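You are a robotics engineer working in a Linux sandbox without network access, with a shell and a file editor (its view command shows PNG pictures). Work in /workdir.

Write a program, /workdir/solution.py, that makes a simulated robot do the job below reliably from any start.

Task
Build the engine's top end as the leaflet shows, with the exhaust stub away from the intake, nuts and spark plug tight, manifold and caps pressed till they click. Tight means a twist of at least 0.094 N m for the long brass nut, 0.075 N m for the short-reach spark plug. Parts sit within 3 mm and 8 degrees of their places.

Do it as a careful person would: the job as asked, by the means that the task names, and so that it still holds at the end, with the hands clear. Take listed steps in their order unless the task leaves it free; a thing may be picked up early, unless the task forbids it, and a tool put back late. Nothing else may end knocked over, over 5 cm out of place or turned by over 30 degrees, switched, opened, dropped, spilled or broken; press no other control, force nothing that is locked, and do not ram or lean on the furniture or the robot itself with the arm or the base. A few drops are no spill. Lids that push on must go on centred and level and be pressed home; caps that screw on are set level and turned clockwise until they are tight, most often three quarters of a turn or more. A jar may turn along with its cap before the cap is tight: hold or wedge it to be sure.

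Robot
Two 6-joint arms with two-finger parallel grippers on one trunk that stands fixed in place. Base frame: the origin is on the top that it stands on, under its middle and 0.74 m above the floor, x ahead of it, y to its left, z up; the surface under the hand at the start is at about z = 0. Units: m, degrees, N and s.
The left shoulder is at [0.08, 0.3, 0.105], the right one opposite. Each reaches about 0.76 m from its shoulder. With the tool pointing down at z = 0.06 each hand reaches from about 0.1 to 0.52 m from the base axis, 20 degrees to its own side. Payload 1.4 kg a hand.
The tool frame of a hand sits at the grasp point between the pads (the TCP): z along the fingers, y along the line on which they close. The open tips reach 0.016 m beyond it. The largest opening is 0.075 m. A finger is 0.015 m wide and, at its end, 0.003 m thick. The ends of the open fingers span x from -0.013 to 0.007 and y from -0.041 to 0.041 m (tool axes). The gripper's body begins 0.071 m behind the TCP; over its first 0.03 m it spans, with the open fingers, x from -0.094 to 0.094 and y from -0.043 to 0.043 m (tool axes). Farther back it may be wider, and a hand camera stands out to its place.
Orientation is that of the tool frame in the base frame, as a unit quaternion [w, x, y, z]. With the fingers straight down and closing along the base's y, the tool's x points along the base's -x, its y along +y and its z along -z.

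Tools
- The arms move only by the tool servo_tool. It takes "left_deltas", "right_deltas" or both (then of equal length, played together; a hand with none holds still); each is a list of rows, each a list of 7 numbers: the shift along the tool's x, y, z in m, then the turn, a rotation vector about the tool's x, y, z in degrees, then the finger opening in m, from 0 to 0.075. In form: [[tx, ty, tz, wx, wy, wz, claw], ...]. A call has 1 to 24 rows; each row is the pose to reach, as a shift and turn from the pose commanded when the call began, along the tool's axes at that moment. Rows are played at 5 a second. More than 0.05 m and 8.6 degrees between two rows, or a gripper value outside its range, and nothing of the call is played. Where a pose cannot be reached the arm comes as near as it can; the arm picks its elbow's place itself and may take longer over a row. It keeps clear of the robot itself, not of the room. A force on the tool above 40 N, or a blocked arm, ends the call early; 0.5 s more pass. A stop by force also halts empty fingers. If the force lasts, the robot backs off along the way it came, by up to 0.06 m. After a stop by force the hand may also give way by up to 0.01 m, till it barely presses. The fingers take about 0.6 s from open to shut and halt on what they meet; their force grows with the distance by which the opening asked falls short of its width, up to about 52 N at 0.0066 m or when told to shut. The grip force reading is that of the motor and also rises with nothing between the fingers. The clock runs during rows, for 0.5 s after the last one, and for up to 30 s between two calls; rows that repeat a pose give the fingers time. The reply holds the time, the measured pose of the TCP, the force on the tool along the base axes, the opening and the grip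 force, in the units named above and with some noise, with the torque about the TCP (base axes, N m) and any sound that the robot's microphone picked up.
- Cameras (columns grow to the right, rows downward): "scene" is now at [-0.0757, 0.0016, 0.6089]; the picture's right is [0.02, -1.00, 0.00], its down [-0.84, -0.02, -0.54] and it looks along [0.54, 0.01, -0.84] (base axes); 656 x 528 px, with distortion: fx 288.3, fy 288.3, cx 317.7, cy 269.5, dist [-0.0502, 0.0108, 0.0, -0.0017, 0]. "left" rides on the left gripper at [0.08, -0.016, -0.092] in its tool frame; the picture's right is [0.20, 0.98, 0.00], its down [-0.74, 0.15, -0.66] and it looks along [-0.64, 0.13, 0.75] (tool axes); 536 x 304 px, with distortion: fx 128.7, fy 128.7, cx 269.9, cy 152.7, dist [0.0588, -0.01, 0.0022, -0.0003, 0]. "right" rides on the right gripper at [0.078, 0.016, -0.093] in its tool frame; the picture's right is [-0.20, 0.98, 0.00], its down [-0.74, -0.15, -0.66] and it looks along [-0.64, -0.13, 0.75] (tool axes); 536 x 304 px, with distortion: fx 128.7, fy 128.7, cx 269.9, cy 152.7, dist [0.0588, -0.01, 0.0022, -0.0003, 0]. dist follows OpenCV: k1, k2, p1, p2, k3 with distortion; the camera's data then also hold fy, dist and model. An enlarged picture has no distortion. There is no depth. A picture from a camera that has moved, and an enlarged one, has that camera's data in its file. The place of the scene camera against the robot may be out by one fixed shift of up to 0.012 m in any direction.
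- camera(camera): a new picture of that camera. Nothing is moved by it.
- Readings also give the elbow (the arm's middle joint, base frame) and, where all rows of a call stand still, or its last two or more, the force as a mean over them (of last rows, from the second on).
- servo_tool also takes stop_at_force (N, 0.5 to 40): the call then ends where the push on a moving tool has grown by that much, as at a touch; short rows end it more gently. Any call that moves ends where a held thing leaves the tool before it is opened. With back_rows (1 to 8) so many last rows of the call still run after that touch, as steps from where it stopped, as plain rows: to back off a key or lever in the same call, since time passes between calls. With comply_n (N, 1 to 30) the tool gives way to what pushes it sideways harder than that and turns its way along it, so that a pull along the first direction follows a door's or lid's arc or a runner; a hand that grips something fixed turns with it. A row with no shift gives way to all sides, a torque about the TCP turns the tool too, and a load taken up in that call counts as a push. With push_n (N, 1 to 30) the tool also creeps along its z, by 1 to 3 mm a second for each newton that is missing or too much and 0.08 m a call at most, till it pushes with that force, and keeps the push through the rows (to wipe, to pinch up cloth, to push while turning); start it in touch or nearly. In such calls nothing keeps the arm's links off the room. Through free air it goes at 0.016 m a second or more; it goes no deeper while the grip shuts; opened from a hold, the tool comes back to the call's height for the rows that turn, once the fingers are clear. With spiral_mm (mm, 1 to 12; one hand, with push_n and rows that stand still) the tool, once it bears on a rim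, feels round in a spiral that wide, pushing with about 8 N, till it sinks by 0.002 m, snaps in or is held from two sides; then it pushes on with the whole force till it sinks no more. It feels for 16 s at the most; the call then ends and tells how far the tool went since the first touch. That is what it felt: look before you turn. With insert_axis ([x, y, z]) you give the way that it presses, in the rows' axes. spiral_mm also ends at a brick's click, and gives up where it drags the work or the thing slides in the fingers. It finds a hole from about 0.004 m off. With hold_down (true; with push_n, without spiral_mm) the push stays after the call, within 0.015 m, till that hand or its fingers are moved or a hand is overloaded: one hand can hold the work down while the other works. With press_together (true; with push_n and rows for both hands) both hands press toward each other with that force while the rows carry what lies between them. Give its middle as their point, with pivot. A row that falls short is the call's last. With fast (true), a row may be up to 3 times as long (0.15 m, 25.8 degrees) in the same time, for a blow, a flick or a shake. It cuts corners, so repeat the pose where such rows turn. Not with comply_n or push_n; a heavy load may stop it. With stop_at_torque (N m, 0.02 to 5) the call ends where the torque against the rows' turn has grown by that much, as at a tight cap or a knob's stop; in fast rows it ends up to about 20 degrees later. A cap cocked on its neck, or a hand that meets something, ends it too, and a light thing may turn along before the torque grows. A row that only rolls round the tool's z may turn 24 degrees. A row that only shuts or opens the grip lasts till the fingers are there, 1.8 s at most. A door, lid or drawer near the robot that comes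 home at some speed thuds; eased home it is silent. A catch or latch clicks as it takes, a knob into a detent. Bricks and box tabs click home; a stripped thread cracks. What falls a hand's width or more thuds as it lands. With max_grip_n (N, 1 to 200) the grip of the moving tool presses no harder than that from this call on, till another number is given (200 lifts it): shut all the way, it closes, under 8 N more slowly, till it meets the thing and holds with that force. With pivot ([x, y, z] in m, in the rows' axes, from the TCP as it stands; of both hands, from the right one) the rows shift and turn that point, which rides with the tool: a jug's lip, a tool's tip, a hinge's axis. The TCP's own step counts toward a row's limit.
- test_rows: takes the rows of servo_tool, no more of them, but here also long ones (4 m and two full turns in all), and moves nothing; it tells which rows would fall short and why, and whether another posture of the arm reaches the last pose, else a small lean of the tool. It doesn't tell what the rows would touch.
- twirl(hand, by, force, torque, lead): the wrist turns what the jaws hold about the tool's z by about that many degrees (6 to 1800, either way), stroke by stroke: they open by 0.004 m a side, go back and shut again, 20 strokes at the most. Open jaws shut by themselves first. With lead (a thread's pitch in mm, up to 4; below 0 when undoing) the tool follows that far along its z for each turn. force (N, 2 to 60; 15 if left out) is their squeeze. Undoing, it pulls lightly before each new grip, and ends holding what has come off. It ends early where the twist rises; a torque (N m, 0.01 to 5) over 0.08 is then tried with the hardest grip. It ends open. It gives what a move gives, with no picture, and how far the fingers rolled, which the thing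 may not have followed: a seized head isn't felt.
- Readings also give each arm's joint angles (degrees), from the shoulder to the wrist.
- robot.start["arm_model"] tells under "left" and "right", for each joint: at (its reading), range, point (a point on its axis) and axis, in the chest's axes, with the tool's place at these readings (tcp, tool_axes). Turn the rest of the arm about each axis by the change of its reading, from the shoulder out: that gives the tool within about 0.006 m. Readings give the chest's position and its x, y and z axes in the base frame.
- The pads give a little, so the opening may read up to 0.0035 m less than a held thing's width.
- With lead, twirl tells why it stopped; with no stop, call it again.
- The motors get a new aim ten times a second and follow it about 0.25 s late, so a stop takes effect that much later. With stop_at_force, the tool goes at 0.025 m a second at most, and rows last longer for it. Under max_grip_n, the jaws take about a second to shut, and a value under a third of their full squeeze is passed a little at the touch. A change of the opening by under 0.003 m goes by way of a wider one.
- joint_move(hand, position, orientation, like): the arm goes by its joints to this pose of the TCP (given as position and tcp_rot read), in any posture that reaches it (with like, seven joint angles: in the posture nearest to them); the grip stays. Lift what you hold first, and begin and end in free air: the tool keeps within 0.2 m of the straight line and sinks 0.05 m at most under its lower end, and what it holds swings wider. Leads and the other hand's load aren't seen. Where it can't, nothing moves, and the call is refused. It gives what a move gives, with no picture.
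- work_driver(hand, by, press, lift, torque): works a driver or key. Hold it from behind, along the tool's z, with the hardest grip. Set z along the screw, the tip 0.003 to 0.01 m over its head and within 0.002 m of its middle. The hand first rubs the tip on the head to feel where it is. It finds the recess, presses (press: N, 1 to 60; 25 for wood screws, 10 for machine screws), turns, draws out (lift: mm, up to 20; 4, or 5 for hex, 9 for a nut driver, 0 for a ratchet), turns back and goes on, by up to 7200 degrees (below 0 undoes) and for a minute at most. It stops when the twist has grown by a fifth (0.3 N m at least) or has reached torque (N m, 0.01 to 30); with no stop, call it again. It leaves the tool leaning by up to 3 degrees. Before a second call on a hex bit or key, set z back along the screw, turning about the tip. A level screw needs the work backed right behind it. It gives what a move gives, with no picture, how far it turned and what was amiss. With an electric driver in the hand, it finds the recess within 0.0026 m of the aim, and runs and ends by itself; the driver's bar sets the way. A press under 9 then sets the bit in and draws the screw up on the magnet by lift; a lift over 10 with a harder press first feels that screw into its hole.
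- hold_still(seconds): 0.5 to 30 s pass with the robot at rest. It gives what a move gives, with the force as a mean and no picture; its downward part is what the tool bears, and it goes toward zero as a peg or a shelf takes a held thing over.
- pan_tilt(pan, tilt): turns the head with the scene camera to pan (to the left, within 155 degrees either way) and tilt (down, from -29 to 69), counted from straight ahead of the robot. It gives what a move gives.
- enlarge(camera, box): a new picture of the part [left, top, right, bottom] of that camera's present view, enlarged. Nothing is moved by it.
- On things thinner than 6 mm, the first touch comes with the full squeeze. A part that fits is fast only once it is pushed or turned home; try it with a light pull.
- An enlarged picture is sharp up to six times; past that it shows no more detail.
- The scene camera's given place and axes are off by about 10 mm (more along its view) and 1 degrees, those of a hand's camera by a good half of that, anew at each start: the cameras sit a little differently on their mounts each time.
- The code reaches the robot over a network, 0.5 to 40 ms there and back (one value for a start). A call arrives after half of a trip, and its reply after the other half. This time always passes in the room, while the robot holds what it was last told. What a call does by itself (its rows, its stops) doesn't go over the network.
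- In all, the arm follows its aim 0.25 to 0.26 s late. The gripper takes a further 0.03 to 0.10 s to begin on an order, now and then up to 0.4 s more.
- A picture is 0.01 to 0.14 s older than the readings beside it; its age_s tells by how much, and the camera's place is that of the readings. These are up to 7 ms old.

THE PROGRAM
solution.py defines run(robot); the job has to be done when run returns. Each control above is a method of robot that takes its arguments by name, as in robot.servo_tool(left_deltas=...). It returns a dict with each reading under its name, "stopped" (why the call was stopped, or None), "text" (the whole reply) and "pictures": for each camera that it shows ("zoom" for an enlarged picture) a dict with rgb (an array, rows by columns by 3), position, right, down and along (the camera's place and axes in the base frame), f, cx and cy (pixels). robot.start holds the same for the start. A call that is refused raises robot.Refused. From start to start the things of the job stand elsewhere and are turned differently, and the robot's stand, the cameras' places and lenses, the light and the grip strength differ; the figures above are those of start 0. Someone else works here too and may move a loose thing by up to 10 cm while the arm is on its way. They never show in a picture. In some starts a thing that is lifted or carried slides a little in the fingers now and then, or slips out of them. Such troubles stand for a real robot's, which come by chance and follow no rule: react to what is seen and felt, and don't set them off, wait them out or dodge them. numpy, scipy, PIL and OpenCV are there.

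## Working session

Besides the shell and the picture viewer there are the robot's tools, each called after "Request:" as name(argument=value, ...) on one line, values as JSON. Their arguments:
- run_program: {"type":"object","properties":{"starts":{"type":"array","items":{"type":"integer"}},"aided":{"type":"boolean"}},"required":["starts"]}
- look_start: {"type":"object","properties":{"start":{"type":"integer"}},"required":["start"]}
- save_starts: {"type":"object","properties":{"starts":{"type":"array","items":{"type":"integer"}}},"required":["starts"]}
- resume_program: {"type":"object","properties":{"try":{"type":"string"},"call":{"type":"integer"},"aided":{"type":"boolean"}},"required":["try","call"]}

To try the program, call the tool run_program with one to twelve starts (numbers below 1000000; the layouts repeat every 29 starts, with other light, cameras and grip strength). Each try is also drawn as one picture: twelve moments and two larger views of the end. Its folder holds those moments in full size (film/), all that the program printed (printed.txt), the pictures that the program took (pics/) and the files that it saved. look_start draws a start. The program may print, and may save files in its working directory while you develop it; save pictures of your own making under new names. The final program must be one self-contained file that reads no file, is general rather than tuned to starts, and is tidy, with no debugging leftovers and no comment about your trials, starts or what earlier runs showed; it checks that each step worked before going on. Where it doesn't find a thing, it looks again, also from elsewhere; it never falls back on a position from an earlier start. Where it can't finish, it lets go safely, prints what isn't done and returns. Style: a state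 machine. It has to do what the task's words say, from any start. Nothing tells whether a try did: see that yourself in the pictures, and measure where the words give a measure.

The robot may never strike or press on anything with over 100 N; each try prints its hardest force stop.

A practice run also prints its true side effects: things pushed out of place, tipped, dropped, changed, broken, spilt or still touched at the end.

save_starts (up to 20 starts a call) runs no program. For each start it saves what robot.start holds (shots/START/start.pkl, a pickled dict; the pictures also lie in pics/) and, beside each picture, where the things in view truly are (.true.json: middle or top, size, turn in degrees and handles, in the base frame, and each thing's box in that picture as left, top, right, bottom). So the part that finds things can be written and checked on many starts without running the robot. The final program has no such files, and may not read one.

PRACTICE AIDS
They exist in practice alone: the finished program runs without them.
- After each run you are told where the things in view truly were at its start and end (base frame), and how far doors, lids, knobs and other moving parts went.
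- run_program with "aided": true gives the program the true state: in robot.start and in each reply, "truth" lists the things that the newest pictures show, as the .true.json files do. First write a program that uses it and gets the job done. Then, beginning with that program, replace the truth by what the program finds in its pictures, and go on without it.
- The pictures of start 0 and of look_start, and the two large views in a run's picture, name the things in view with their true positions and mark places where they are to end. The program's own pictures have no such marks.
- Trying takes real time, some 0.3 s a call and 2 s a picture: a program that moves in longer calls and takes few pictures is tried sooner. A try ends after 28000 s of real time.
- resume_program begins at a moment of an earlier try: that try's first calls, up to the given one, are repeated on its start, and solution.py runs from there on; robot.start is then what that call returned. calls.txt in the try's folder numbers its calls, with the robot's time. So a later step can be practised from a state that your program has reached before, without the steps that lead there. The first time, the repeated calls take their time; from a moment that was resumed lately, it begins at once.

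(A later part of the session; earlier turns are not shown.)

```bash
cd /workdir; cat src/h_planning.py src/i_surveying.py
```

```text
# ---------------------------------------------------------------- planning ways and grasps

HOVER = 16.0


def balls(arm, frames):
    """Middles and radii of balls that cover the camera, the wrist and the forearm."""
    lens = apply(arm.mount, (0, 0, -12))
    on_tool = [lens, 0.65 * lens + (0, 0, -42), 0.3 * lens + (0, 0, -84), (-44, 0, -115), (-44, 0, -166)]
    elbow, wrist = frames[2, :3, 3], frames[3, :3, 3]
    forearm = wrist + np.linspace(0, 1, 5)[:, None] * (elbow - wrist)
    return (np.r_[apply(frames[-1], on_tool), apply(frames[3], [(70, 0, 50)]), forearm],
            np.array([18, 10, 10, 42, 42, 38, 42, 40, 40, 40, 45]))


def room(arm, q, solids, opening, carried=None):
    """How far the arm at these readings stays from the solids and from itself, less a margin that grows with
    the distance from the fingertips."""
    frames = arm.frames(q)
    skin = hand_skin(opening) if carried is None else np.r_[hand_skin(opening), carried]
    middles, radii = balls(arm, frames)
    points = apply(frames[-1], skin)
    apart = np.r_[distances(solids, points, 25.0), distances(solids, middles, 70.0)]
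    kept_off = np.r_[62 + 0.16 * (TIP - skin[:, 2]), [54] * 4]
    for limb, low, high, radius in ((frames[1], 40, 264, 36), (frames[0], -105, 35, kept_off)):
        x, y, z = apply(inv(limb), np.r_[points, middles[:4]]).T
        apart[:len(x)] = np.minimum(apart[:len(x)], np.sqrt(x * x + y * y + (z - np.clip(z, low, high)) ** 2) - radius)
    return float((apart - np.r_[0.04 * np.maximum(TIP - skin[:, 2], 0), radii + 4]).min())


def raised(arm, q, height):
    """Readings with the tool that much higher, leaning outward no more than the wrist needs."""
    T = shift(z=height) @ chain(arm.hand, q)[-1]
    for lean in range(0, 80, 3):
        higher = joints(arm.hand, nudged(T, np.r_[0, 0, 0, -lean * turn(2, q[0])[:3, 1]]))
        if leeway(higher) >= min(leeway(q), 1.0) - 0.01:
            return higher
    return None


def route(arm, goal, at_a_pinch):
    """The corners of a way from the arm's aim to the goal: up, across and down. None where there is no clear one."""
    solids, opening, carried = arm.world.solids(), arm.opening, arm.carried
    ladders = []
    for q in (arm.aim, goal):
        rungs = [q] + [raised(arm, q, height) for height in (25, 55, 90, 130, 170, 210, 250)]
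        ladders.append([rung for rung in rungs if rung is not None])

    others, sizes = balls(arm.other, arm.other.frames(arm.other.q))
    others, sizes = np.r_[others, apply(arm.other.tool, [(-10, 0, -25)])], np.r_[sizes, 45]

    def spare(q):
        middles, radii = balls(arm, arm.frames(q))
        apart = np.linalg.norm(middles[:, None] - others, axis=2) - radii[:, None] - sizes
        return min(apart.min() - 40, room(arm, q, solids, opening, carried))

    def clear(a, b, enough):
        count = int(np.abs((b - a) * (8, 8, 6, 5, 3, 2.5)).sum() / 22) + 2
        return all(spare(a + (b - a) * k / (count - 1)) >= enough for k in sorted(range(count), key=lambda k: k % 4))

    pairs = sorted(itertools.product(*(range(len(ladder)) for ladder in ladders)), key=sum)
    tucks = (None, (-15, 0, 60, 0), (-35, 20, 85, 0), (-20, -55, 10, 0))
    margins = (14.0, 5.0, min(-3.0, spare(arm.aim) - 1))[:3 if at_a_pinch else 2]
    for enough, tuck, swing in itertools.product(margins, tucks, (1, 0.6)):
        for up, down in pairs:
            a, b = ladders[0][up], ladders[1][down]
            detour = [np.r_[swing * q[0], tuck or q[1:5], q[5]] for q in (a, b) if tuck or swing < 1]
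            across = [a, *detour, b]
            if all(clear(p, q, enough) for p, q in zip(across, across[1:])):
                return ladders[0][1:up + 1] + across[1:-1] + ladders[1][down::-1]
    return None


def strain(q):
    """The cost of a posture: infinite out of reach, high near the ends of the joints."""
    if leeway(q) < 1:
        return math.inf
    return (max(0.0, 6 - leeway(q)) / 4) ** 2 + (q[5] / 200) ** 2 + (q[4] / 100) ** 2 + (q[1] / 110) ** 2


def crowding(clearance):
    """The cost of having only that much room."""
    if clearance < -1:
        return math.inf
    return (max(0.0, 6 - clearance) / 3.2) ** 3 + 3 * max(0.0, 2.2 - clearance) ** 2


def bite(points):
    """How far the deepest of some points in the tool's frame lies within the outline of the pads."""
    x, _, z = points.T
    return float(np.min([TIP - 0.5 - z, 5.5 - x, (x + 20.3 - 0.9 * z) / 1.345], 0).max(initial=-99))


def grasp_pose(hold, azimuth, lean):
    """The tool's pose in the part's frame. The camera's side of the hand rises with the lean."""
    cosine, sine = math.cos(math.radians(lean)), math.sin(math.radians(lean))
    inward = hold.depth - 6 * (abs(cosine) + abs(sine))
    height = hold.top - inward if cosine > -0.01 else hold.bottom + inward
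    return turn(2, azimuth) @ shift(hold.aside * np.sign(lean), 0, height) @ turn(1, lean) @ DOWN @ shift(z=6 - TIP)


VARIANTS = sorted((a + b + c, spare, shallow, slide) for (spare, a), (shallow, b), (slide, c) in itertools.product(
    ((14, 0), (9, 0.6), (5.5, 2), (4, 5)), ((0, 0), (4, 1.5), (7, 3)), ((0, 0), (1, 0.4), (-1, 0.4), (2, 1), (-2, 1))))


class Grasp:
    """One way to take a part that has the pose T, or to set it down so. The fingers turn a part that lies askew."""

    def __init__(self, arm, kind, T, hold, azimuth, lean, skew=0.0):
        self.arm, self.kind, self.T, self.hold, self.azimuth, self.lean = arm, kind, T, hold, azimuth, lean
        self.key = arm.hand, hold, azimuth % kind.period if kind.period else 0, lean
        self.tool = T @ grasp_pose(hold, azimuth, lean)
        cornered = kind.period == 60 and azimuth % 60 != 0
        self.width = hold.width * (1.15 if cornered else 1)
        self.span = (self.width + 11 * math.sin(math.radians(abs(skew)))) / math.cos(math.radians(skew))
        self.opening, self.grounded, self.snug, self.whole_cost = self.width + 14, False, False, None
        slant = 180 - tilt_of(self.tool)
        self.cost = math.inf
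        if slant < 62:
            edge_on = kind is WASHER and lean < -35
            self.cost = (slant / 35) ** 2 + (4 * self.tool[2, 1]) ** 2 + kind.holds.index(hold) + 3 * cornered + 4 * edge_on
            across = -SIDE[arm.hand] * (self.tool[1, 3] - arm.world.base[1, 3])
            self.cost += strain(arm.reading(self.tool)) + (max(0.0, across - 80) / 40) ** 2 + abs(skew) / 4
        if self.cost < math.inf and leeway(arm.reading(self.over(HOVER))) < 0.5:
            self.cost = math.inf

    def over(self, margin):
        """The tool's pose, raised till the fingertips are that far above the part."""
        top = apply(self.T, self.kind.corners)[:, 2].max()
        return shift(z=top + margin - apply(self.tool, TOE)[:, 2].min()) @ self.tool

    def allowed(self):
        return self.arm.allows(self.tool, self.opening)

    def fitted(self, solids):
        """Chooses the opening, the height and the spot on the part that suit the surroundings. Gives the whole cost."""
        if self.whole_cost is None:
            self.whole_cost = math.inf
            breadth = solids[:, 4:6].max(1) if self.kind.height < 2 else solids[:, 4:6].min(1)
            below = (breadth + solids[:, 6] > 16) & (solids[:, 7] < max(18, self.kind.underside(self.T) + 1.5))
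            if self.cost < math.inf and self._room(shift(z=9) @ self.tool, self.span, solids[below], solids[~below]) > -4:
                self._vary(solids[below], solids[~below])
        return self.whole_cost

    def _room(self, tool, opening, floors, walls):
        q, lens = self.arm.reading(tool), apply(tool @ self.arm.mount, [(0, 0, -12)])
        return min(room(self.arm, q, walls, opening), distances(floors, lens)[0] - 21) if leeway(q) >= 0.5 else -99

    def _vary(self, floors, walls):
        plain, hold, thickness, tries = self.tool, self.hold, self.kind.height, 5
        flat = 30 if hold.width > 50 else 0
        band = np.array(list(itertools.product(np.linspace(-flat, flat, 1 + flat), [self.width / 2],
                                               np.linspace(hold.bottom, hold.top, 9))))
        bands = [apply(self.T @ turn(2, self.azimuth), band * (1, side, 1)) for side in (1, -1)]
        for price, spare, shallow, slide in VARIANTS:
            cost, opening = self.cost + price, self.span + spare
            if cost >= self.whole_cost or not tries:
                break
            tool = shift(*slide * (11 if flat else 2.5) * unit(plain[:2, 0])) @ plain
            skin = np.r_[hand_skin(opening), toes(self.width), toes((self.width + opening) / 2)]
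            points, margins = apply(tool, skin), 0.05 * (TIP - skin[:, 2])
            lift = float((floor_under(floors, points, 1.2) + margins - points[:, 2]).max())
            tool = shift(z=max(shallow, lift)) @ tool
            depth = min(np.mean([bite(apply(inv(tool), each) + (error, 0, 0)) for error in (-3, 0, 3)]) for each in bands)
            cost += 0.4 * max(0.0, 5 - depth) + 2.5 * max(0.0, min(3.0, 0.4 * thickness) - depth)
            tips = min(distances(walls, apply(tool, skin[skin[:, 2] > 0][:-2 * len(TOE) * 2])).min(),
                       distances(walls, apply(tool, toes(self.width))).min() + 1.5)
            if opening <= 75 and depth > min(2.0, 0.45 * thickness - 1.3) and cost + crowding(tips) < self.whole_cost:
                cost, tries = cost + crowding(min(tips, self._room(tool, opening, floors, walls))), tries - 1
                if cost < self.whole_cost:
                    under = [floor_under(floors, apply(tool, toes(opening)), margin) for margin in (-3, 3)]
                    self.whole_cost, self.tool, self.opening, self.snug = cost, tool, opening, tips < 2.5
                    self.grounded = lift > shallow - 1.5 and (np.ptp(under) < 1 or thickness < 2)
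                    self.why = f"spare {spare} shallow {shallow} slide {slide} lift {lift:.1f} bite {depth:.1f} tips {tips:.1f}"  #D


def leans(kind, hold):
    """The leans at which the pads close on a hold and not on something wider."""
    wider = kind.corners[np.abs(kind.corners[:, 1]) > 0.58 * hold.width]
    return [lean for lean in range(-180, 180, 5) if bite(apply(inv(grasp_pose(hold, 0, lean)), wider)) < -2]


def grasps(arms, kind, T, skew=0.0):
    """The reachable ways to take a part, not yet checked for room."""
    T = about(T, kind.middle)(np.r_[np.zeros(5), skew])
    flipped = about(T, kind.middle)(np.r_[0, 0, 0, 180 * T[:3, 1]])
    poses = [each for each in (T, flipped) if each[2, 2] > -0.5] if kind.reversible else [T]
    found = []
    for P, hold in itertools.product(poses, kind.holds):
        for lean, azimuth in itertools.product(leans(kind, hold), range(0, 360, kind.facets or 15)):
            _, across, up, _ = (P @ turn(2, azimuth) @ turn(1, lean))[2]
            if up > 0.45 and abs(across) < 0.54:
                found += [Grasp(arm, kind, P, hold, azimuth, lean, skew) for arm in arms]
    return [grasp for grasp in found if grasp.cost < math.inf]


class Placing:
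    """The best way for an arm to bring a part, which has the pose grip in the tool's frame, to its seat: how the
    part is turned, how high it is let go, and how far it can be turned back and forth there."""

    ABOVE = 9.0

    def __init__(self, arm, step, grip, width, solids):
        def free(seat, height):
            q = arm.reading(shift(z=height) @ seat @ inv(grip))
            return room(arm, q, solids, self.opening) + 2 if leeway(q) >= 1 else -99.0

        def swing(seat, way):
            return next((a for a in range(0, 90, 6) if min(free(seat @ turn(2, way * (a + 6)), height)
                                                           for height in (0, step.entry + 4)) < 1.5), 90)

        self.cost, self.seat, self.release, self.swing = math.inf, step.seat, 0.0, (0, 0)
        self.opening = 7 + (1.155 * step.kind.holds[0].width if step.thread else width)
        least, best, most = step.slide
        options = []
        for yaw in range(0, 360, 15 if step.kind.period < 180 else step.kind.period):
            seat = step.seat @ turn(2, yaw)
            over = arm.reading(shift(z=step.entry + self.ABOVE) @ seat @ inv(grip))
            options.append((strain(over) + ((180 - tilt_of(grip)) / 35) ** 2, yaw, seat))
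        for cost, _, seat in sorted(options, key=lambda each: each[:2]):
            for release in range(least, most + 1, 4):
                total = cost + (3 + 0.06 * release if release > best else 0)
                if total >= self.cost:
                    break
                total, swings = total + crowding(free(seat, release)), (0, 0)
                if step.thread and total < self.cost:
                    swings = swing(seat, 1), swing(seat, -1)
                    total += 400 / sum(swings) - 2 if sum(swings) >= 72 else math.inf
                if total < self.cost:
                    self.cost, self.seat, self.release, self.swing = total, seat, release, swings
            if step.thread and self.cost < math.inf:
                break


def dragging(world, arms, part):
    """For a flat part that lies close by a wall: an arm, the tool's pose with the shut fingertips on the part, and a
    level step that draws it into the open. Else None."""
    solids, level, steps = world.solids(but=part), part.kind.underside(part.T), circle(19, 0, 16)
    walls, options = solids[solids[:, 7] > level + 1.5], []
    if part.kind is not WASHER or part.kind.tilt(part.T) > 10 or beside(walls, part.middle[None]).min() > 14:
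        return None
    free = sum(np.minimum(beside(walls, part.middle + share * steps).min(0), 25) for share in (0.5, 1))
    step = steps[np.argmax(free + floor_under(solids, part.middle + steps, -3).clip(max=level))]
    for arm, yaw in itertools.product(arms, range(0, 360, 15)):
        tool = shift(*part.middle + 0.15 * step + part.kind.middle) @ turn(2, yaw) @ DOWN @ shift(z=-TIP)
        q = arm.reading(tool)
        if strain(q) < math.inf:
            options.append((strain(q) + crowding(room(arm, q, walls, 0) - 2), arm, tool, step))
    cost, *best = min(options, key=lambda each: each[0], default=[math.inf])
    return best if cost < math.inf else None


Plan = collections.namedtuple("Plan", "cost grasp stage", defaults=[math.inf, None, None])
Plan.__doc__ = """How to take a part and, if it can't go to its seat at once, how to set it down on the way."""


class Planner:
    """Finds how to get a part to its seat. Grasps like those that have failed cost more."""

    def __init__(self, world, arms, step, part, failed):
        self.world, self.arms, self.step, self.kind, self.failed = world, arms, step, part.kind, failed
        self.solids = world.solids(but=part)
        self._placings = {}

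    def placing_cost(self, grasp):
        """The reed valve's flange hides how it is turned, so a grasp of it is the better the more turns it suits."""
        def cost(azimuth):
            key = hand, hold, azimuth, lean
            if key not in self._placings:
                self._placings[key] = Placing(grasp.arm, self.step, inv(grasp_pose(*key[1:])), grasp.width, self.solids).cost
            return self._placings[key]

        hand, hold, turned, lean = grasp.key
        if self.kind is REED:
            return cost(turned) + np.mean([min(cost(azimuth), 12) for azimuth in range(15, 180, 30)]) - 2
        return cost(turned if self.kind.facets == 180 else 0)

    def options(self, T, skews=(0,)):
        found = [grasp for skew in skews for grasp in grasps(self.arms, self.kind, T, skew)]
        for grasp in found:
            alike = [1 - norm(gap(tool, grasp.tool)) / 60 for arm, tool in self.failed if arm is grasp.arm]
            grasp.cost += 2.5 * np.maximum(alike, 0).sum() ** 2
        return sorted(found, key=lambda grasp: grasp.cost)

    def direct(self, options, best=Plan()):
        """The cheapest of the grasps with which the part can be fitted."""
        for grasp in sorted(options, key=lambda each: each.cost + (each.lean / 35) ** 2):
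            if grasp.cost + (grasp.lean / 35) ** 2 < best.cost and abs(grasp.lean) <= 65:
                placing = self.placing_cost(grasp)
                if grasp.cost + placing < best.cost and grasp.fitted(self.solids) + placing < best.cost and grasp.allowed:
                    best = Plan(grasp.whole_cost + placing, grasp)
        return best

    def stages(self):
        """For each arm, the free spot on the table that suits it best."""
        spots = np.array([(x, y, 0.0) for x in range(-210, 160, 15) for y in range(-450, 451, 15)])
        taken = np.r_[self.solids[self.solids[:, 7] > 0], self.world.blind]
        free = np.minimum(beside(taken, spots).min(0) - self.kind.radius, 45)
        reaches = [np.linalg.norm((spots - apply(self.world.base, foot(arm.hand)))[:, :2], axis=1) for arm in self.arms]
        return [spots[np.argmax(free - 0.2 * abs(reach - 320) - 0.03 * abs(spots[:, 1]))] for reach in reaches]

    def rest(self, grasp):
        """How to set the part down where, or else much as, it lay when it was taken with that grasp."""
        (x, y, _), lift = self.stages()[0], -self.kind.underside(grasp.T)
        middle = apply(grasp.T, self.kind.middle)
        poses = [shift(x, y, lift) @ turn(2, yaw) @ shift(*-middle[:2]) @ grasp.T for yaw in range(0, 360, 20)]
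        options = [Grasp(grasp.arm, self.kind, T, grasp.hold, grasp.azimuth, grasp.lean) for T in poses]
        return min(options + [grasp], key=lambda each: each.fitted(self.solids) + 3 * (each is not grasp))

    def plan(self, T):
        best, round_and_upright = Plan(), not self.kind.facets and abs(T[2, 2]) > 0.8
        for skews in ((0,), (15, -15), (30, -30))[:1 if round_and_upright else 3]:
            if best.cost > 30:
                options = self.options(T, skews)
                best = self.direct(options, best)
                best = self.staged(T, options, best) if best.cost > 11 else best
        return best

    def staged(self, T, options, best):
        """The cheapest way to set the part down where it can be taken better, if that is cheaper than the best so far."""
        firsts = collections.defaultdict(list)
        for grasp in options:
            firsts[grasp.key].append(grasp)
        now = self.kind.tilt(T)
        for tilt in (tilt for tilt in self.kind.rests if tilt == 0 or 30 < abs(tilt) < now + 20):
            for (arm, spot), yaw in itertools.product(zip(self.arms, self.stages()),
                                                      range(0, 360 if tilt else self.kind.period or 1, 30)):
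                seconds = grasps([arm], self.kind, self.kind.resting(*spot, yaw, tilt))
                onward = 4 + self.direct(seconds, Plan(25 + abs(tilt) / 5 if abs(tilt) < now - 20 else math.inf)).cost
                for second in seconds:
                    for first in firsts[second.key]:
                        if all(cost() + second.cost + onward < best.cost
                               for cost in (lambda: first.cost, lambda: first.fitted(self.solids))):
                            cost = first.whole_cost + second.fitted(self.solids) + onward
                            best = Plan(cost, first, second) if cost < best.cost and first.allowed else best
        return best


# ---------------------------------------------------------------- getting one's bearings

GROUND = np.array(list(itertools.product(range(-60, 660, 15), range(-525, 526, 15), [0.0])))


def find_mount(arm):
    """Finds where the hand's camera really sits from how it sees the fingers."""
    seen = []
    for opening in (70, 40, 10):
        arm.jaws(opening)
        view = arm.look(apply(arm.tool, (-5, 0, -25)), 300)
        seen.append((view, *outline(fingers(arm.opening), np.eye(4), arm.mount[:3, 3])))
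    guesses = []
    for depth in range(-20, 21, 4):
        T = arm.given_mount @ shift(z=depth)
        score, moved = peak(sum(view.slide(*view.trace(inv(T), *edges), 45) for view, *edges in seen))
        guesses.append((score, T @ shift(*(-moved * (108 - depth) / view.f))))
    guess = max(guesses, key=lambda each: each[0])[1]
    fit = Fit([(*each, lambda x: inv(nudged(guess, x))) for each in seen], [8] * 3 + [0.3] * 3, 10)
    note("mount", arm.hand, fit.score, gap(arm.given_mount, nudged(guess, fit.x)))  #D
    if fit.score < FAINT:
        raise Setback("the fingers don't show in the hand's camera")
    arm.mount = nudged(guess, fit.x)


def find_bench(rig):
    """Places the bench roughly by the engine's blue plate, then finely by its edges and the robot's own feet."""
    world, whole = rig.world, rig.lenses["scene"]
    spots = np.array([(x, y, 8.0) for x in range(100, 600, 4) for y in range(-350, 350, 4)])
    spots = spots[whole.shows(whole.project(spots))]
    u, v = whole.project(spots).round().astype(int).T
    blueness = whole.tones[v, u] @ (-1, 0, 1)
    blue = spots[blueness > 0.28 * np.median(blueness) + 0.72 * np.percentile(blueness, 99.5)]
    blue = blue[np.linalg.norm(blue - np.median(blue, 0), axis=1) < 150]
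    if len(blue) < 100:
        raise Setback("the engine's plate isn't in view")
    world.calibration = calibration = Calibration(np.percentile(blue[:, 0], 2) + 60, np.percentile(blue[:, 1], 98) - 68)
    view = rig.scene(rig.scene_pixel((-100, -30, 0)), 430)
    if not locate(world, view, rig.head_pose):
        raise Setback("the engine isn't in view")
    base = world.base
    view.near = []
    locate(world, view, lambda: base @ calibration.head(whole.read), sum(FOOTING).moved(base))


def find_leaflet(rig):
    view = rig.scene(rig.scene_pixel((260, 0, 100)), 600)
    found = []
    for y, yaw in itertools.product((-80, 0, 80), range(-12, 13, 3)):
        T = shift(215, y) @ turn(2, yaw)
        edges, small = outline(LEAFLET, T, view.eye), view.halved()
        moved = peak(small.slide(*small.trace(inv(view.T) @ T, *edges), 25))[1]
        middle = apply(T, edges[0]).mean(0)
        T = shift(*small.on_level(small.project(middle) + moved, middle[2]) - middle) @ T
        fit = Fit([(view, *edges, lambda x: inv(view.T) @ nudged(T, x))], (30, 30, 1, 0.1, 1, 5), 14)
        found.append((fit.score, nudged(T, fit.x)))
    score, T = max(found, key=lambda each: each[0])
    note("leaflet", score, gap(np.eye(4), T))  #D
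    mark(view, apply(T, edges[0]))  #D
    if score < FAINT:
        raise Setback("the leaflet isn't in view")
    rig.world.leaflet = shift(*T[:2, 3]) @ turn(2, yaw_of(T))


def scene_tiles(rig):
    """Overlapping enlargements of all of the table that the arms reach."""
    lens, f = rig.lenses["scene"], 1050
    size = np.array([lens.width, lens.height]) * lens.f / f
    tiles = []
    far, near = (rig.scene_pixel(apply(rig.world.base, (x, 0, 0)))[1] for x in (700, -70))
    for v in np.linspace(far + size[1] / 2, near - size[1] / 2, 3):
        for u in np.linspace(-1, 1, 4) * (min(0.95 * lens.f, lens.width / 2) - size[0] / 2) + lens.centre[0]:
            tiles.append(rig.scene((u, v), f))
    return tiles


def facing(arm, point, back, height, lean, roll=0.0):
    """The tool's pose on the arm's side of a point, leaning toward it."""
    x, y, _ = point - apply(arm.world.base, foot(arm.hand))
    return (shift(*point) @ turn(2, math.degrees(math.atan2(y, x))) @ shift(-back, 0, height)
            @ turn(1, -lean) @ turn(2, roll) @ DOWN)


def find_arm(arm):
    """Learns an arm's errors by looking at the engine from two sides."""
    for learn, posture in ((locate, (60, 245, 28, 0)), (anchor, (130, 165, 20, 50 * SIDE[arm.hand]))):
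        arm.travel(arm.told(facing(arm, np.zeros(3), *posture)), claw=60)
        if not learn(arm.world, arm.look((0, -15, 80), 250), arm.camera_pose):
            raise Setback("the hand's camera doesn't show the engine")
    arm.park()


def open_ground(world):
    """A test for spots at which a loose part may be, with a margin."""
    solids, ground = world.furniture(), np.array([solid(apply(world.base, GROUND))])
    solids = solids[(solids[:, 7] > 30) & (np.hypot(*solids[:, :2].T) > 100)]
    return lambda spots, margin: (beside(solids, spots).min(0) > -margin) & (beside(ground, spots)[0] < 30 + margin)


def table_spots(world):
    """Spots all over the table, at the height of a small part."""
    spots = np.r_[apply(world.base, GROUND), np.array(HOLDERS)[:, :3]]
    solids = world.solids()
    spots[:, 2] = floor_under(solids, spots, 4) + 4
    return spots[spots[:, 2] < 23]


def in_sight(view, spots, bodies, farthest=math.inf):
    """Which of the spots show well in a picture."""
    local, back = apply(inv(view.T), spots), view.eye - spots
    seen = (view.shows(view.pixels(local), 0.06 * view.height) & (unit(local)[:, 2] > 0.65)
            & (np.linalg.norm(back, axis=1) < farthest) & (unit(back)[:, 2] > 0.5))
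    if seen.any():
        seen[seen] = ~hidden(spots[seen], view.eye, bodies + view.near)
    return seen


def vantages(rig, spots, farthest=340):
    """Arms and readings at which the hand's camera sees some of the spots, and which; those that see most come first."""
    world = rig.world
    solids, bodies, found = world.solids(), world.bodies() + rig.stands(), []
    for arm, swing, reach, roll in itertools.product(rig.arms, range(-125, 126, 25), (190, 320, 450), (0, -55, 55, -110, 110)):
        x, y, _ = apply(world.base, foot(arm.hand) + reach * turn(2, swing)[:3, 0])
        q = arm.reading(facing(arm, np.array([x, y, 0]), 0, 125, 8, roll))
        if leeway(q) > 2 and room(arm, q, solids, 20) > 16:
            lens, tool = copy.copy(rig.lenses[arm.hand]), arm.frames(q)[-1]
            lens.T, lens.near = tool @ arm.mount, [(fingers(0), tool)]
            worth = 1.6 - np.linalg.norm(spots - lens.eye, axis=1) / farthest
            if worth @ in_sight(lens, spots, [], farthest) > 0.7 * max((each[0] for each in found), default=0):
                seen = in_sight(lens, spots, bodies, farthest)
                found.append((worth @ seen, arm, q, seen))
    return [each[1:] for each in sorted(found, key=lambda each: -each[0]) if each[0] > 0]


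def look_out(rig, spots):
    """Takes a hand's camera to where it shows many of the spots. Gives its pictures and which spots are dealt with."""
    for arm, q, seen in vantages(rig, spots)[:4]:
        try:
            arm.other.park()
            arm.travel(q, claw=0)
        except Setback:
            continue
        wanted, views = spots[seen], []
        while len(wanted):
            ways = unit(wanted - arm.camera_pose()[:3, 3])
            middle = (ways @ ways.T > 0.93).sum(1).argmax()
            views.append(arm.look(wanted[middle], 300))
            anchor(rig.world, views[-1], arm.camera_pose)
            wanted = wanted[~in_sight(views[-1], wanted, []) & (ways @ ways[middle] < 0.99)]
        return views, seen
    return [], np.ones(len(spots), bool)
```

```bash
cd /workdir; cat src/g_robot.py src/j_handling.py
```

```text
# ---------------------------------------------------------------- the robot

PARKED = np.array([0.0, -45, 25, 35, 0, 0])
READY = np.array([0.0, -5, 0, 70, 0, 0])


class Setback(Exception):
    """A move or a check didn't come out as meant."""


class Rig:
    """The robot with its latest readings, its two arms and its scene camera."""

    def __init__(self, robot, world):
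        self.robot, self.world, self.readings = robot, world, robot.start
        self.lenses = {name: View(picture) for name, picture in robot.start["pictures"].items()}
        self.heard = []
        self.arms = [Arm(self, hand) for hand in SIDE]

    def call(self, name, **arguments):
        try:
            reply = getattr(self.robot, name)(**arguments)
        except self.robot.Refused as refusal:
            raise Setback(f"{name} was refused: {refusal}") from refusal
        called(name, arguments, reply)  #D
        if "time" in reply:
            self.readings = reply
        self.heard += re.findall("[a-z]+", str(reply.get("heard", "")))
        return reply

    def enlarge(self, camera, pixel, f):
        """A picture with about that focal length round a pixel of the camera's whole view."""
        lens = self.lenses[camera]
        size = np.array([lens.width, lens.height], float)
        half = size / 2 / min(max(f / lens.f, 1.0), 6.0)
        middle = np.clip(pixel, half, size - half)
        box = np.r_[middle - half, middle + half].tolist()
        view = View(self.call("enlarge", camera=camera, box=box)["pictures"]["zoom"])
        view.number = DEV.n  #D
        return view

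    def park(self):
        for arm in self.arms:
            arm.park()

    def onlookers(self, arm, point, reach):
        """Pictures of what is within reach of a point of the engine from the scene camera and from the idle hand."""
        views = [self.scene(self.scene_pixel(point), 2200)]
        anchor(self.world, views[0], self.head_pose)
        arm.other.watch()
        views.append(arm.other.look(point, 38000 / reach))
        return views

    def stands(self):
        base = self.world.base
        return [(POLE, base)] + [(PEDESTAL, base @ shift(*foot(hand)[:2])) for hand in SIDE]

    def head_pose(self):
        return self.world.base @ self.world.calibration.head(self.lenses["scene"].read)

    def scene(self, pixel, f):
        view = self.enlarge("scene", pixel, f)
        view.T = self.head_pose()
        view.near = self.stands() + [body for arm in self.arms for body in arm.bodies()]
        return view

    def scene_pixel(self, point):
        return self.lenses["scene"].pixels(apply(inv(self.head_pose()), point))


class Arm:
    """One arm: its readings, the pose that it was last told, its camera and the part in its fingers."""

    def __init__(self, rig, hand):
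        self.rig, self.hand, self.world = rig, hand, rig.world
        self.q = self.aim = self.sent = joints(hand, self._read())
        self.adrift = self.watching = False
        self.claw, self.trim = self.opening, np.zeros(3)
        self.given_mount = self.mount = inv(self._read()) @ rig.lenses[hand].read
        self.held = self.grip = None

    def _read(self):
        w, *v = self.rig.readings[self.hand + "_tcp_rot"]
        R = rot(unit(np.array(v, float)) * 2 * math.degrees(math.atan2(norm(v), w)))
        return pose(R, 1000 * np.array(self.rig.readings[self.hand + "_position"]))

    def _arrive(self, T, aims):
        q = joints(self.hand, T)
        self.world.calibration.moved(self.hand, aims + np.linspace(self.q - aims[0], q - aims[-1], len(aims)))
        self.q = q

    @property
    def other(self):
        return next(arm for arm in self.rig.arms if arm is not self)

    @property
    def opening(self):
        return 1000 * self.rig.readings[self.hand + "_grip_width"]

    @property
    def load(self):
        return self.held.kind.mass if self.held else 0.0

    @property
    def carried(self):
        return apply(self.grip, self.held.kind.skin) if self.held else None

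    def frames(self, q):
        return self.world.calibration.frames(self.hand, q, self.load)

    def reading(self, T):
        return self.world.calibration.reading(self.hand, T, self.load)

    @property
    def tool(self):
        return self.frames(self.q)[-1]

    def camera_pose(self):
        return self.tool @ self.mount

    def bodies(self):
        frames = self.frames(self.q)
        return [(LIMB, frames[1]), (LIMB, frames[2] @ turn(1, 76)), (WRIST, frames[-1]),
                (LENS, frames[-1] @ self.mount), (fingers(self.opening), frames[-1]),
                *([(self.held.kind.shape, frames[-1] @ self.grip)] if self.held else [])]

    def look(self, point, f):
        pixel = self.rig.lenses[self.hand].pixels(apply(inv(self.camera_pose()), point))
        view = self.rig.enlarge(self.hand, pixel, f)
        self._arrive(view.read @ inv(self.given_mount), [self.aim] * 2)
        view.T, view.wood = self.camera_pose(), self.rig.lenses[self.hand].wood
        own = [body for body in self.bodies() if body[0] not in (WRIST, LENS)]
        view.near = self.rig.stands() + self.other.bodies() + own
        return view

    # -- moving

    def deflection(self, q, weight):
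        """How far a weight (kg) in the hand bends the soft joints."""
        frames = chain(self.hand, q)
        return np.degrees((burden(frames, weight) - burden(frames, 0)) / STIFFNESS)

    def _row(self, start, q, claw):
        D = inv(chain(self.hand, start)[-1]) @ chain(self.hand, q)[-1]
        return np.r_[D[:3, 3] / 1000, rotvec(D), min(max(claw / 1000, 0), 0.075)].tolist()

    def allows(self, T, claw):
        """Whether the robot, which keeps its arms well off its body, lets the tool go to a pose and a little round it."""
        goal = self.reading(T)
        if abs(goal[0]) < 50 and goal[1] > -8 and goal[2] < 48:
            return True
        corners = [self.aim, *(np.r_[q[0], -20, 0, 60, 0, q[5]] for q in (self.aim, goal)), goal]
        way = [q for a, b in zip(corners, corners[1:]) for q in np.linspace(a, b, 7)[1:]]
        ring = [q for aside in circle(3, -4, 4) if (q := self.reading(shift(*aside) @ T)) is not None]
        try:
            text = self.rig.call("test_rows", **{self.hand + "_deltas": [self._row(self.sent, q, claw) for q in way + ring]})["text"]
        except Setback:
            return True
        note("tested", self.hand, goal, text[:170])  #D
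        return "robot's body" not in text or max(map(int, re.findall(r"\d+", text.split("(")[0])), default=0) < len(way)

    def play(self, path, claws=None, **options):
        """Sends joint readings as rows, and raises a setback where the robot stops short."""
        claws, self.watching = [self.claw] * len(path) if claws is None else claws, False
        for first in range(0, len(path), 24):
            start, aims, rows = self.sent, [self.aim, *path[first:first + 24]], []
            for self.aim, self.claw in zip(aims[1:], claws[first:]):
                self.sent = np.clip(self.aim - self.deflection(self.aim, self.load), *np.add(LIMITS, [[-1.5], [1.5]]))
                rows.append(self._row(start, self.sent, self.claw))
            try:
                reply = self.rig.call("servo_tool", **{self.hand + "_deltas": rows}, **options)
                self._arrive(self._read(), aims)
                if reply["stopped"] or "out of reach" in reply["text"]:
                    raise Setback(reply["stopped"] or "a pose is out of reach")
            except Setback:
                self.steady()
                raise

    def steady(self):
        """Tells the robot to stay where it is, so that what it aims at is known again after a stop."""
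        self.aim = self.sent = self.q
        T = chain(self.hand, self.q)[-1]
        half = math.radians(norm(rotvec(T))) / 2
        try:
            self.rig.call("joint_move", hand=self.hand, position=(T[:3, 3] / 1000).tolist(),
                          orientation=[math.cos(half), *(math.sin(half) * unit(rotvec(T))).tolist()])
            self._arrive(self._read(), [self.aim] * 2)
            self.adrift = False
        except Setback as setback:
            note("not steadied", setback)  #D
            self.adrift = True

    def rows(self, corners, step, swing=8.0):
        """Readings that lead from the present aim through the corners in steps that one row can take."""
        path = []
        for a, b in zip([self.aim, *corners], corners):
            poses = [chain(self.hand, a + share * (b - a))[-1] for share in np.linspace(0, 1, 7)]
            moves = np.array([gap(A, B) for A, B in zip(poses, poses[1:])])
            size = max(np.linalg.norm(moves[:, :3], axis=1).max() / step, np.linalg.norm(moves[:, 3:], axis=1).max() / swing)
            count = int(6 * size) + 1
            path += [a + (b - a) * (k + 1) / count for k in range(count)]
        return path

    def travel(self, goal, claw=None):
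        """Goes to joint readings by a way that is clear of everything."""
        if self.adrift:
            self.steady()
        alone = not self.other.watching or goal is PARKED
        corners = route(self, goal, alone)
        if not corners and not alone:
            self.other.park()
            corners = route(self, goal, True)
        if not corners:
            raise Setback("there is no clear way")
        path = self.rows(corners, 45.0)
        last = path[-2] if len(path) > 1 else self.aim
        self.claw, self.trim = self.claw if claw is None else claw, np.zeros(3)
        self.play(path[:-1] + [0.4 * last + 0.6 * goal, 0.1 * last + 0.9 * goal, goal])
        if norm(gap(self.tool, self.frames(goal)[-1])[:3]) > 15:
            self.steady()
            raise Setback("the arm didn't get where it was sent")

    def told(self, T):
        """The readings to ask for so that the tool comes to a pose."""
        q = self.reading(shift(*self.trim) @ T)
        if leeway(q) < -1.5:
            raise Setback("a pose is out of reach")
        return q

    def bearing(self, T, force):
        """The readings to ask for so that the tool, held up at a pose, presses down with that force (N)."""
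        q = self.told(T)
        return q + self.deflection(q, force / 9.81)

    def move(self, T, step=20.0, **options):
        """Goes straight to a pose, slowing toward the end. Gives what is left of the way."""
        start = shift(*-self.trim) @ self.frames(self.aim)[-1]
        way = gap(start, T)
        count = int(max(norm(way[:3]) / step, norm(way[3:]) / 5) + 1.4)
        shares = 1 - np.linspace(1, 0, count + 1)[1:] ** 1.5
        self.play([self.told(nudged(start, share * way)) for share in shares], **options)
        return gap(self.tool, T)[:3]

    def settle(self, T, sideways=0.6, upright=1.0, tries=5, step=20.0):
        """Goes to a pose in free air and makes up for the joints' friction."""
        for _ in range(tries):
            left = self.move(T, step)
            if norm(left[:2]) < sideways and abs(left[2]) < upright:
                break
            self.trim = np.clip(self.trim + 0.7 * left, -8, 8)
        note("settled", _ + 1, left, "trim", self.trim)  #D
        return left

    def jaws(self, opening, **options):
        self.play([self.aim] * 2, [opening] * 2, **options)

    def park(self):
        if np.abs(self.aim - PARKED).max() > 3:
            self.travel(PARKED)

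    def make_way(self, point):
        """Folds the arm away, unless it is watching the engine from well beside that point."""
        if not self.watching or SIDE[self.hand] * (self.tool[1, 3] - point[1]) < 190:
            self.park()

    def watch(self):
        """Holds the camera beside the engine."""
        if not self.watching:
            side = SIDE[self.hand]
            self.travel(self.told(shift(40, 240 * side - 20, 170) @ turn(2, -50 * side) @ turn(1, -45) @ DOWN), 20)
            anchor(self.world, self.look((0, -15, 90), 330), self.camera_pose)
            self.watching = True


# ---------------------------------------------------------------- handling a part

def zoom_for(kind):
    return min(520.0, 12000 / kind.radius)


def coil(radius, count):
    """Level steps along a spiral that widens to a radius."""
    return [radius * ((k + 1) / count) ** 0.7 * turn(2, 54 * k)[:2, 0] for k in range(count)]


def inspect(arm):
    """Measures how the held part sits in the fingers."""
    world, kind = arm.world, arm.held.kind
    middle = apply(arm.tool @ arm.grip, kind.middle)
    views = arm.rig.onlookers(arm, middle - (0, 0, 15), kind.radius + 20)
    views.append(arm.look(middle - (0, 0, 8), zoom_for(kind)))
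    anchor(world, views[-1], arm.camera_pose)
    T = arm.tool @ arm.grip
    spread = spread_in(arm.tool, (2, 0.25, 2, 0.4, 4, 0.4))
    guesses = [about(T, kind.middle)(np.r_[0, 0, 0, tilt * arm.tool[:3, 1]]) for tilt in (0, -8, 8, -18, 18)]
    guesses = [T, follow(views[-1], kind, guesses, spread, world.bodies(), 8, views[-1].T[:3, 2])[1]]
    guesses += [shift(*depth * unit(middle - views[-1].eye)) @ guesses[1] for depth in (-4, 4)]
    spins = range(0, kind.period, 15) if kind.facets < kind.period <= 180 else [0]
    spread = spread + spread_in(T, (0, 0, 0, 0, 0, 8 if len(spins) > 1 else 0))
    score, T = max((match(views, kind, guess, spread, world.bodies(), 7) for guess in guesses), key=lambda e: e[0])
    score, T = max((match(views, kind, T @ turn(2, spin), spread, world.bodies()) for spin in spins), key=lambda e: e[0])
    note("inspect", score, [match([view], kind, T, spread / 99, world.bodies())[0] for view in views], gap(arm.grip, inv(arm.tool) @ T))  #D
    mark_part(views, kind, T)  #D
    if score < TRACE:
        raise Setback("the part doesn't show in the fingers")
    arm.grip = inv(arm.tool) @ facing_right(views, kind, T, world.bodies(), 10)


def height_on_guide(world, views, part, seat, entry):
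    """How well the pictures show the part over its seat, and how high."""
    kind, others, heights = part.kind, world.bodies(but=part), np.arange(0, entry + 3, 1.5)
    rough = np.zeros(len(heights))
    for (k, height), view in itertools.product(enumerate(heights), views):
        T, small = shift(z=height) @ seat, view.halved(1 if kind.radius > 30 else 0)
        points, along = outline(kind.shape, T, view.eye, others + view.near, 120)
        if len(points):
            rough[k] += len(points) * peak(small.slide(*small.trace(inv(view.T) @ T, points, along), 2))[0]
    spread = (1, 1, 2, 3, 3, 2) if kind.height < 4 else (0.5, 0.5, 2, 1, 1, 10 if kind.period == 60 else 2)
    found = []
    for height, spin in itertools.product({0, *heights[np.argsort(rough)[-3:]]}, (0, 20, 40) if kind.period == 60 else [0]):
        score, T = match(views, kind, shift(z=height) @ seat @ turn(2, spin), spread, others, 6)
        score *= max(likeness(view, kind, T, others + view.near) for view in views)
        found.append((score - 0.04 * max(0.0, norm(gap(seat, T)[:2]) - 1.2), T))
    score, T = max(found, key=lambda each: each[0])
    note("check", kind.name, score, [match([view], kind, T, [0.1] * 6, others)[0] for view in views], gap(seat, T), "home", found[0][0])  #D
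    mark_part(views, kind, T)  #D
    return score, T[2, 3] - seat[2, 3]


class Fitter:
    """Moves a held part along and about the upright line through its seat."""

    def __init__(self, arm, step, placing):
        self.arm, self.step, self.placing, self.seat = arm, step, placing, placing.seat
        self.aside = np.zeros(2)

    def tool(self, height, aside=(0, 0), yaw=0.0):
        return shift(*(self.aside + aside), height) @ self.seat @ turn(2, yaw) @ inv(self.arm.grip)

    @property
    def hover(self):
        return self.tool(self.step.entry + Placing.ABOVE)

    @property
    def offset(self):
        """Where the part is against its seat."""
        return gap(self.seat, self.arm.tool @ self.arm.grip)

    def spiral(self, height, radius, rows=20):
        """Poses that feel round in a widening spiral, and twist a part to and fro that fits only one way round."""
        kind = self.step.kind
        twist = math.degrees(0.4 * radius / kind.radius) if kind.period >= 180 else 0
        return [self.tool(height, aside, twist * math.sin(0.63 * k)) for k, aside in enumerate(coil(radius, rows))]

    def enter(self, radius):
        """Lowers the part onto its guide. Where it lands beside that, it feels round with a push that comes and goes,
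        so that it doesn't stick."""
        arm, entry, thread = self.arm, self.step.entry, self.step.thread
        inside = entry - (0.55 * (entry - thread.depth) if thread else 3.5)
        arm.move(self.tool(entry - 5), 3)
        note("peck", self.offset, "sunk", entry - self.offset[2])  #D
        if self.offset[2] > inside:
            poses = self.spiral(self.offset[2], radius, 22) + [self.tool(self.offset[2] - 1)] * 2
            arm.play([arm.bearing(T, force) for T, force in zip(poses, [-0.5, 4] * 11 + [2, 2])])
            note("stir", self.offset, "sunk", entry - self.offset[2])  #D
        if self.offset[2] > inside or self.astray or self.step.kind in (DOWEL, WASHER) and not self.captive():
            return False
        self.aside = self.offset[:2] * (1.0 if thread else 0.0)
        return True

    def captive(self):
        """Whether a stud holds the part back when it is tugged to both sides."""
        across, height, ends = unit(self.arm.tool[:2, 1]), self.offset[2], []
        for way in (9, -9):
            self.arm.play([self.arm.told(self.tool(height - 1, way * across))] * 2)
            ends.append(self.offset[:2] @ across)
        self.arm.move(self.tool(height, 1.5 * across))
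        note("tug", ends[0] - ends[1], self.offset)  #D
        return ends[0] - ends[1] < 10

    @property
    def astray(self):
        return norm(self.offset[:2]) > (4 if self.step.kind.radius < 30 else 6)

    def lower(self, goal, enough):
        """Slides the part toward a height till it is low enough, and shakes it where it sticks. Gives its height."""
        arm, stuck = self.arm, 0
        while self.offset[2] > enough and stuck < 5:
            before = self.offset[2]
            if stuck:
                deeper = max(goal, before - 4 - stuck)
                arm.settle(self.tool(before + 2), 0.6, 9, 2)
                arm.play([arm.told(T) for T in (self.tool(deeper), *self.spiral(deeper, 2 + stuck / 2), self.tool(deeper))])
            else:
                arm.move(self.tool(max(goal, before - 14)), 7)
            note("lower", stuck, self.offset)  #D
            if self.astray:
                return math.inf
            stuck = 0 if self.offset[2] < before - 3 else stuck + (2 if before < self.step.slide[2] else 1)
        return self.offset[2]

    # -- parts that click

    @property
    def clicked(self):
        sounds = [sound for sound in self.arm.rig.heard if sound in ("snap", "click", "pop")]
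        return bool(sounds) and sounds[-1] != "pop"

    def press(self, height):
        """Presses ever harder with the fingertips on the part, which stands free at a height, till it clicks."""
        arm, tool = self.arm, self.tool(0)
        tip = apply(tool, (np.clip(-100 * tool[2, 0], -5.5, 5.5), 0, TIP - 1))
        tool = shift(*apply(self.seat, (0, 0, height + self.step.kind.height)) - tip) @ tool
        arm.jaws(self.step.tips)
        arm.settle(shift(z=5) @ tool, 0.8, 2.0, 3)
        arm.move(shift(z=-2) @ tool, 4)
        for force in (6, 10, 14, 18, 22):
            if not self.clicked:
                arm.play(arm.rows([arm.bearing(tool, force)], 6, 3))
                note("press", force, gap(tool, arm.tool))  #D
        arm.play(arm.rows([arm.told(tool), arm.told(shift(z=8) @ tool)], 6, 3))
        return self.clicked

    # -- parts that screw

    @property
    def stroke(self):
        """The yaws from and to which the hand turns, where possible a whole number of flats apart."""
        back, forth = self.placing.swing
        slack = (back + forth) % 60 if back + forth > 120 else 0
        return back - slack / 2, slack / 2 - forth

    def arc(self, height, start, end, step, push=0.0):
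        yaws = np.linspace(start, end, 1 + math.ceil(abs(end - start) / step + 1e-3))[1:]
        return [self.arm.bearing(self.tool(height, yaw=yaw), push) for yaw in yaws]

    def engage(self):
        """Turns the part onto its thread, and tries with a light pull whether it has taken."""
        arm, end = self.arm, self.stroke[1]
        arm.play(self.arc(self.offset[2], 0, end, 7.5, 3), max_grip_n=25)
        height = self.offset[2]
        arm.play([arm.told(self.tool(height + lift, yaw=end)) for lift in (3, 6, 6)])
        note("pull", height, self.offset, arm.opening)  #D
        taken = self.offset[2] < min(height + 3.5, self.step.thread.depth + 4.5)
        arm.play([arm.told(self.tool(self.offset[2] if taken else self.step.entry + 6, yaw=end))])
        return taken

    def swing_back(self, height, yaw, turning=(), **options):
        """After the rows that turn, opens the fingers and takes them back to the start of a stroke."""
        arm, start = self.arm, self.stroke[0]
        path = [*turning, turning[-1] if turning else arm.aim, *self.arc(height, yaw, start, 21)]
        arm.play(path, [0] * len(turning) + [self.placing.opening] * (len(path) - len(turning)), fast=True, **options)
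        left = gap(arm.tool, self.tool(height, yaw=start))[:3]
        arm.trim = np.clip(arm.trim + 0.5 * left, -8, 8)
        note("swung", height, left, arm.trim)  #D

    def run_down(self, height):
        """Spins the part down from a height, with a grip so light that it slips round it on the seat."""
        (start, end), pitch = self.stroke, self.step.thread.pitch
        self.swing_back(height, self.offset[5])
        while height > -0.1 * pitch:
            height -= pitch * (start - end) / 360
            turning = self.arc(height, start, end, 18)
            self.swing_back(height, end, [self.arm.aim, *turning, turning[-1]], max_grip_n=9)

    def tighten(self):
        """One stroke with the squeeze under which the part's corners force the fingers apart at twice the twist
        that is asked for. Gives whether they did."""
        arm, (start, end), flats = self.arm, self.stroke, self.step.kind.holds[0].width
        arm.jaws(0, max_grip_n=2.1 * self.step.thread.tight / (0.65 * flats / 1000))
        narrowest = arm.opening
        for yaw in np.arange(start, end + 11, -12):
            arm.play(self.arc(0, yaw, yaw - 12, 7))
            note("tighten", arm.opening, "lag", self.offset[5] - yaw + 12, "Mz", arm.rig.readings[arm.hand + "_ft_torque"][2], self.offset[:3])  #D
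            narrowest = min(narrowest, arm.opening)
            if arm.opening > narrowest + 0.06 * flats and narrowest > flats - 3:
                return True
        self.swing_back(0, end)
        return False
```

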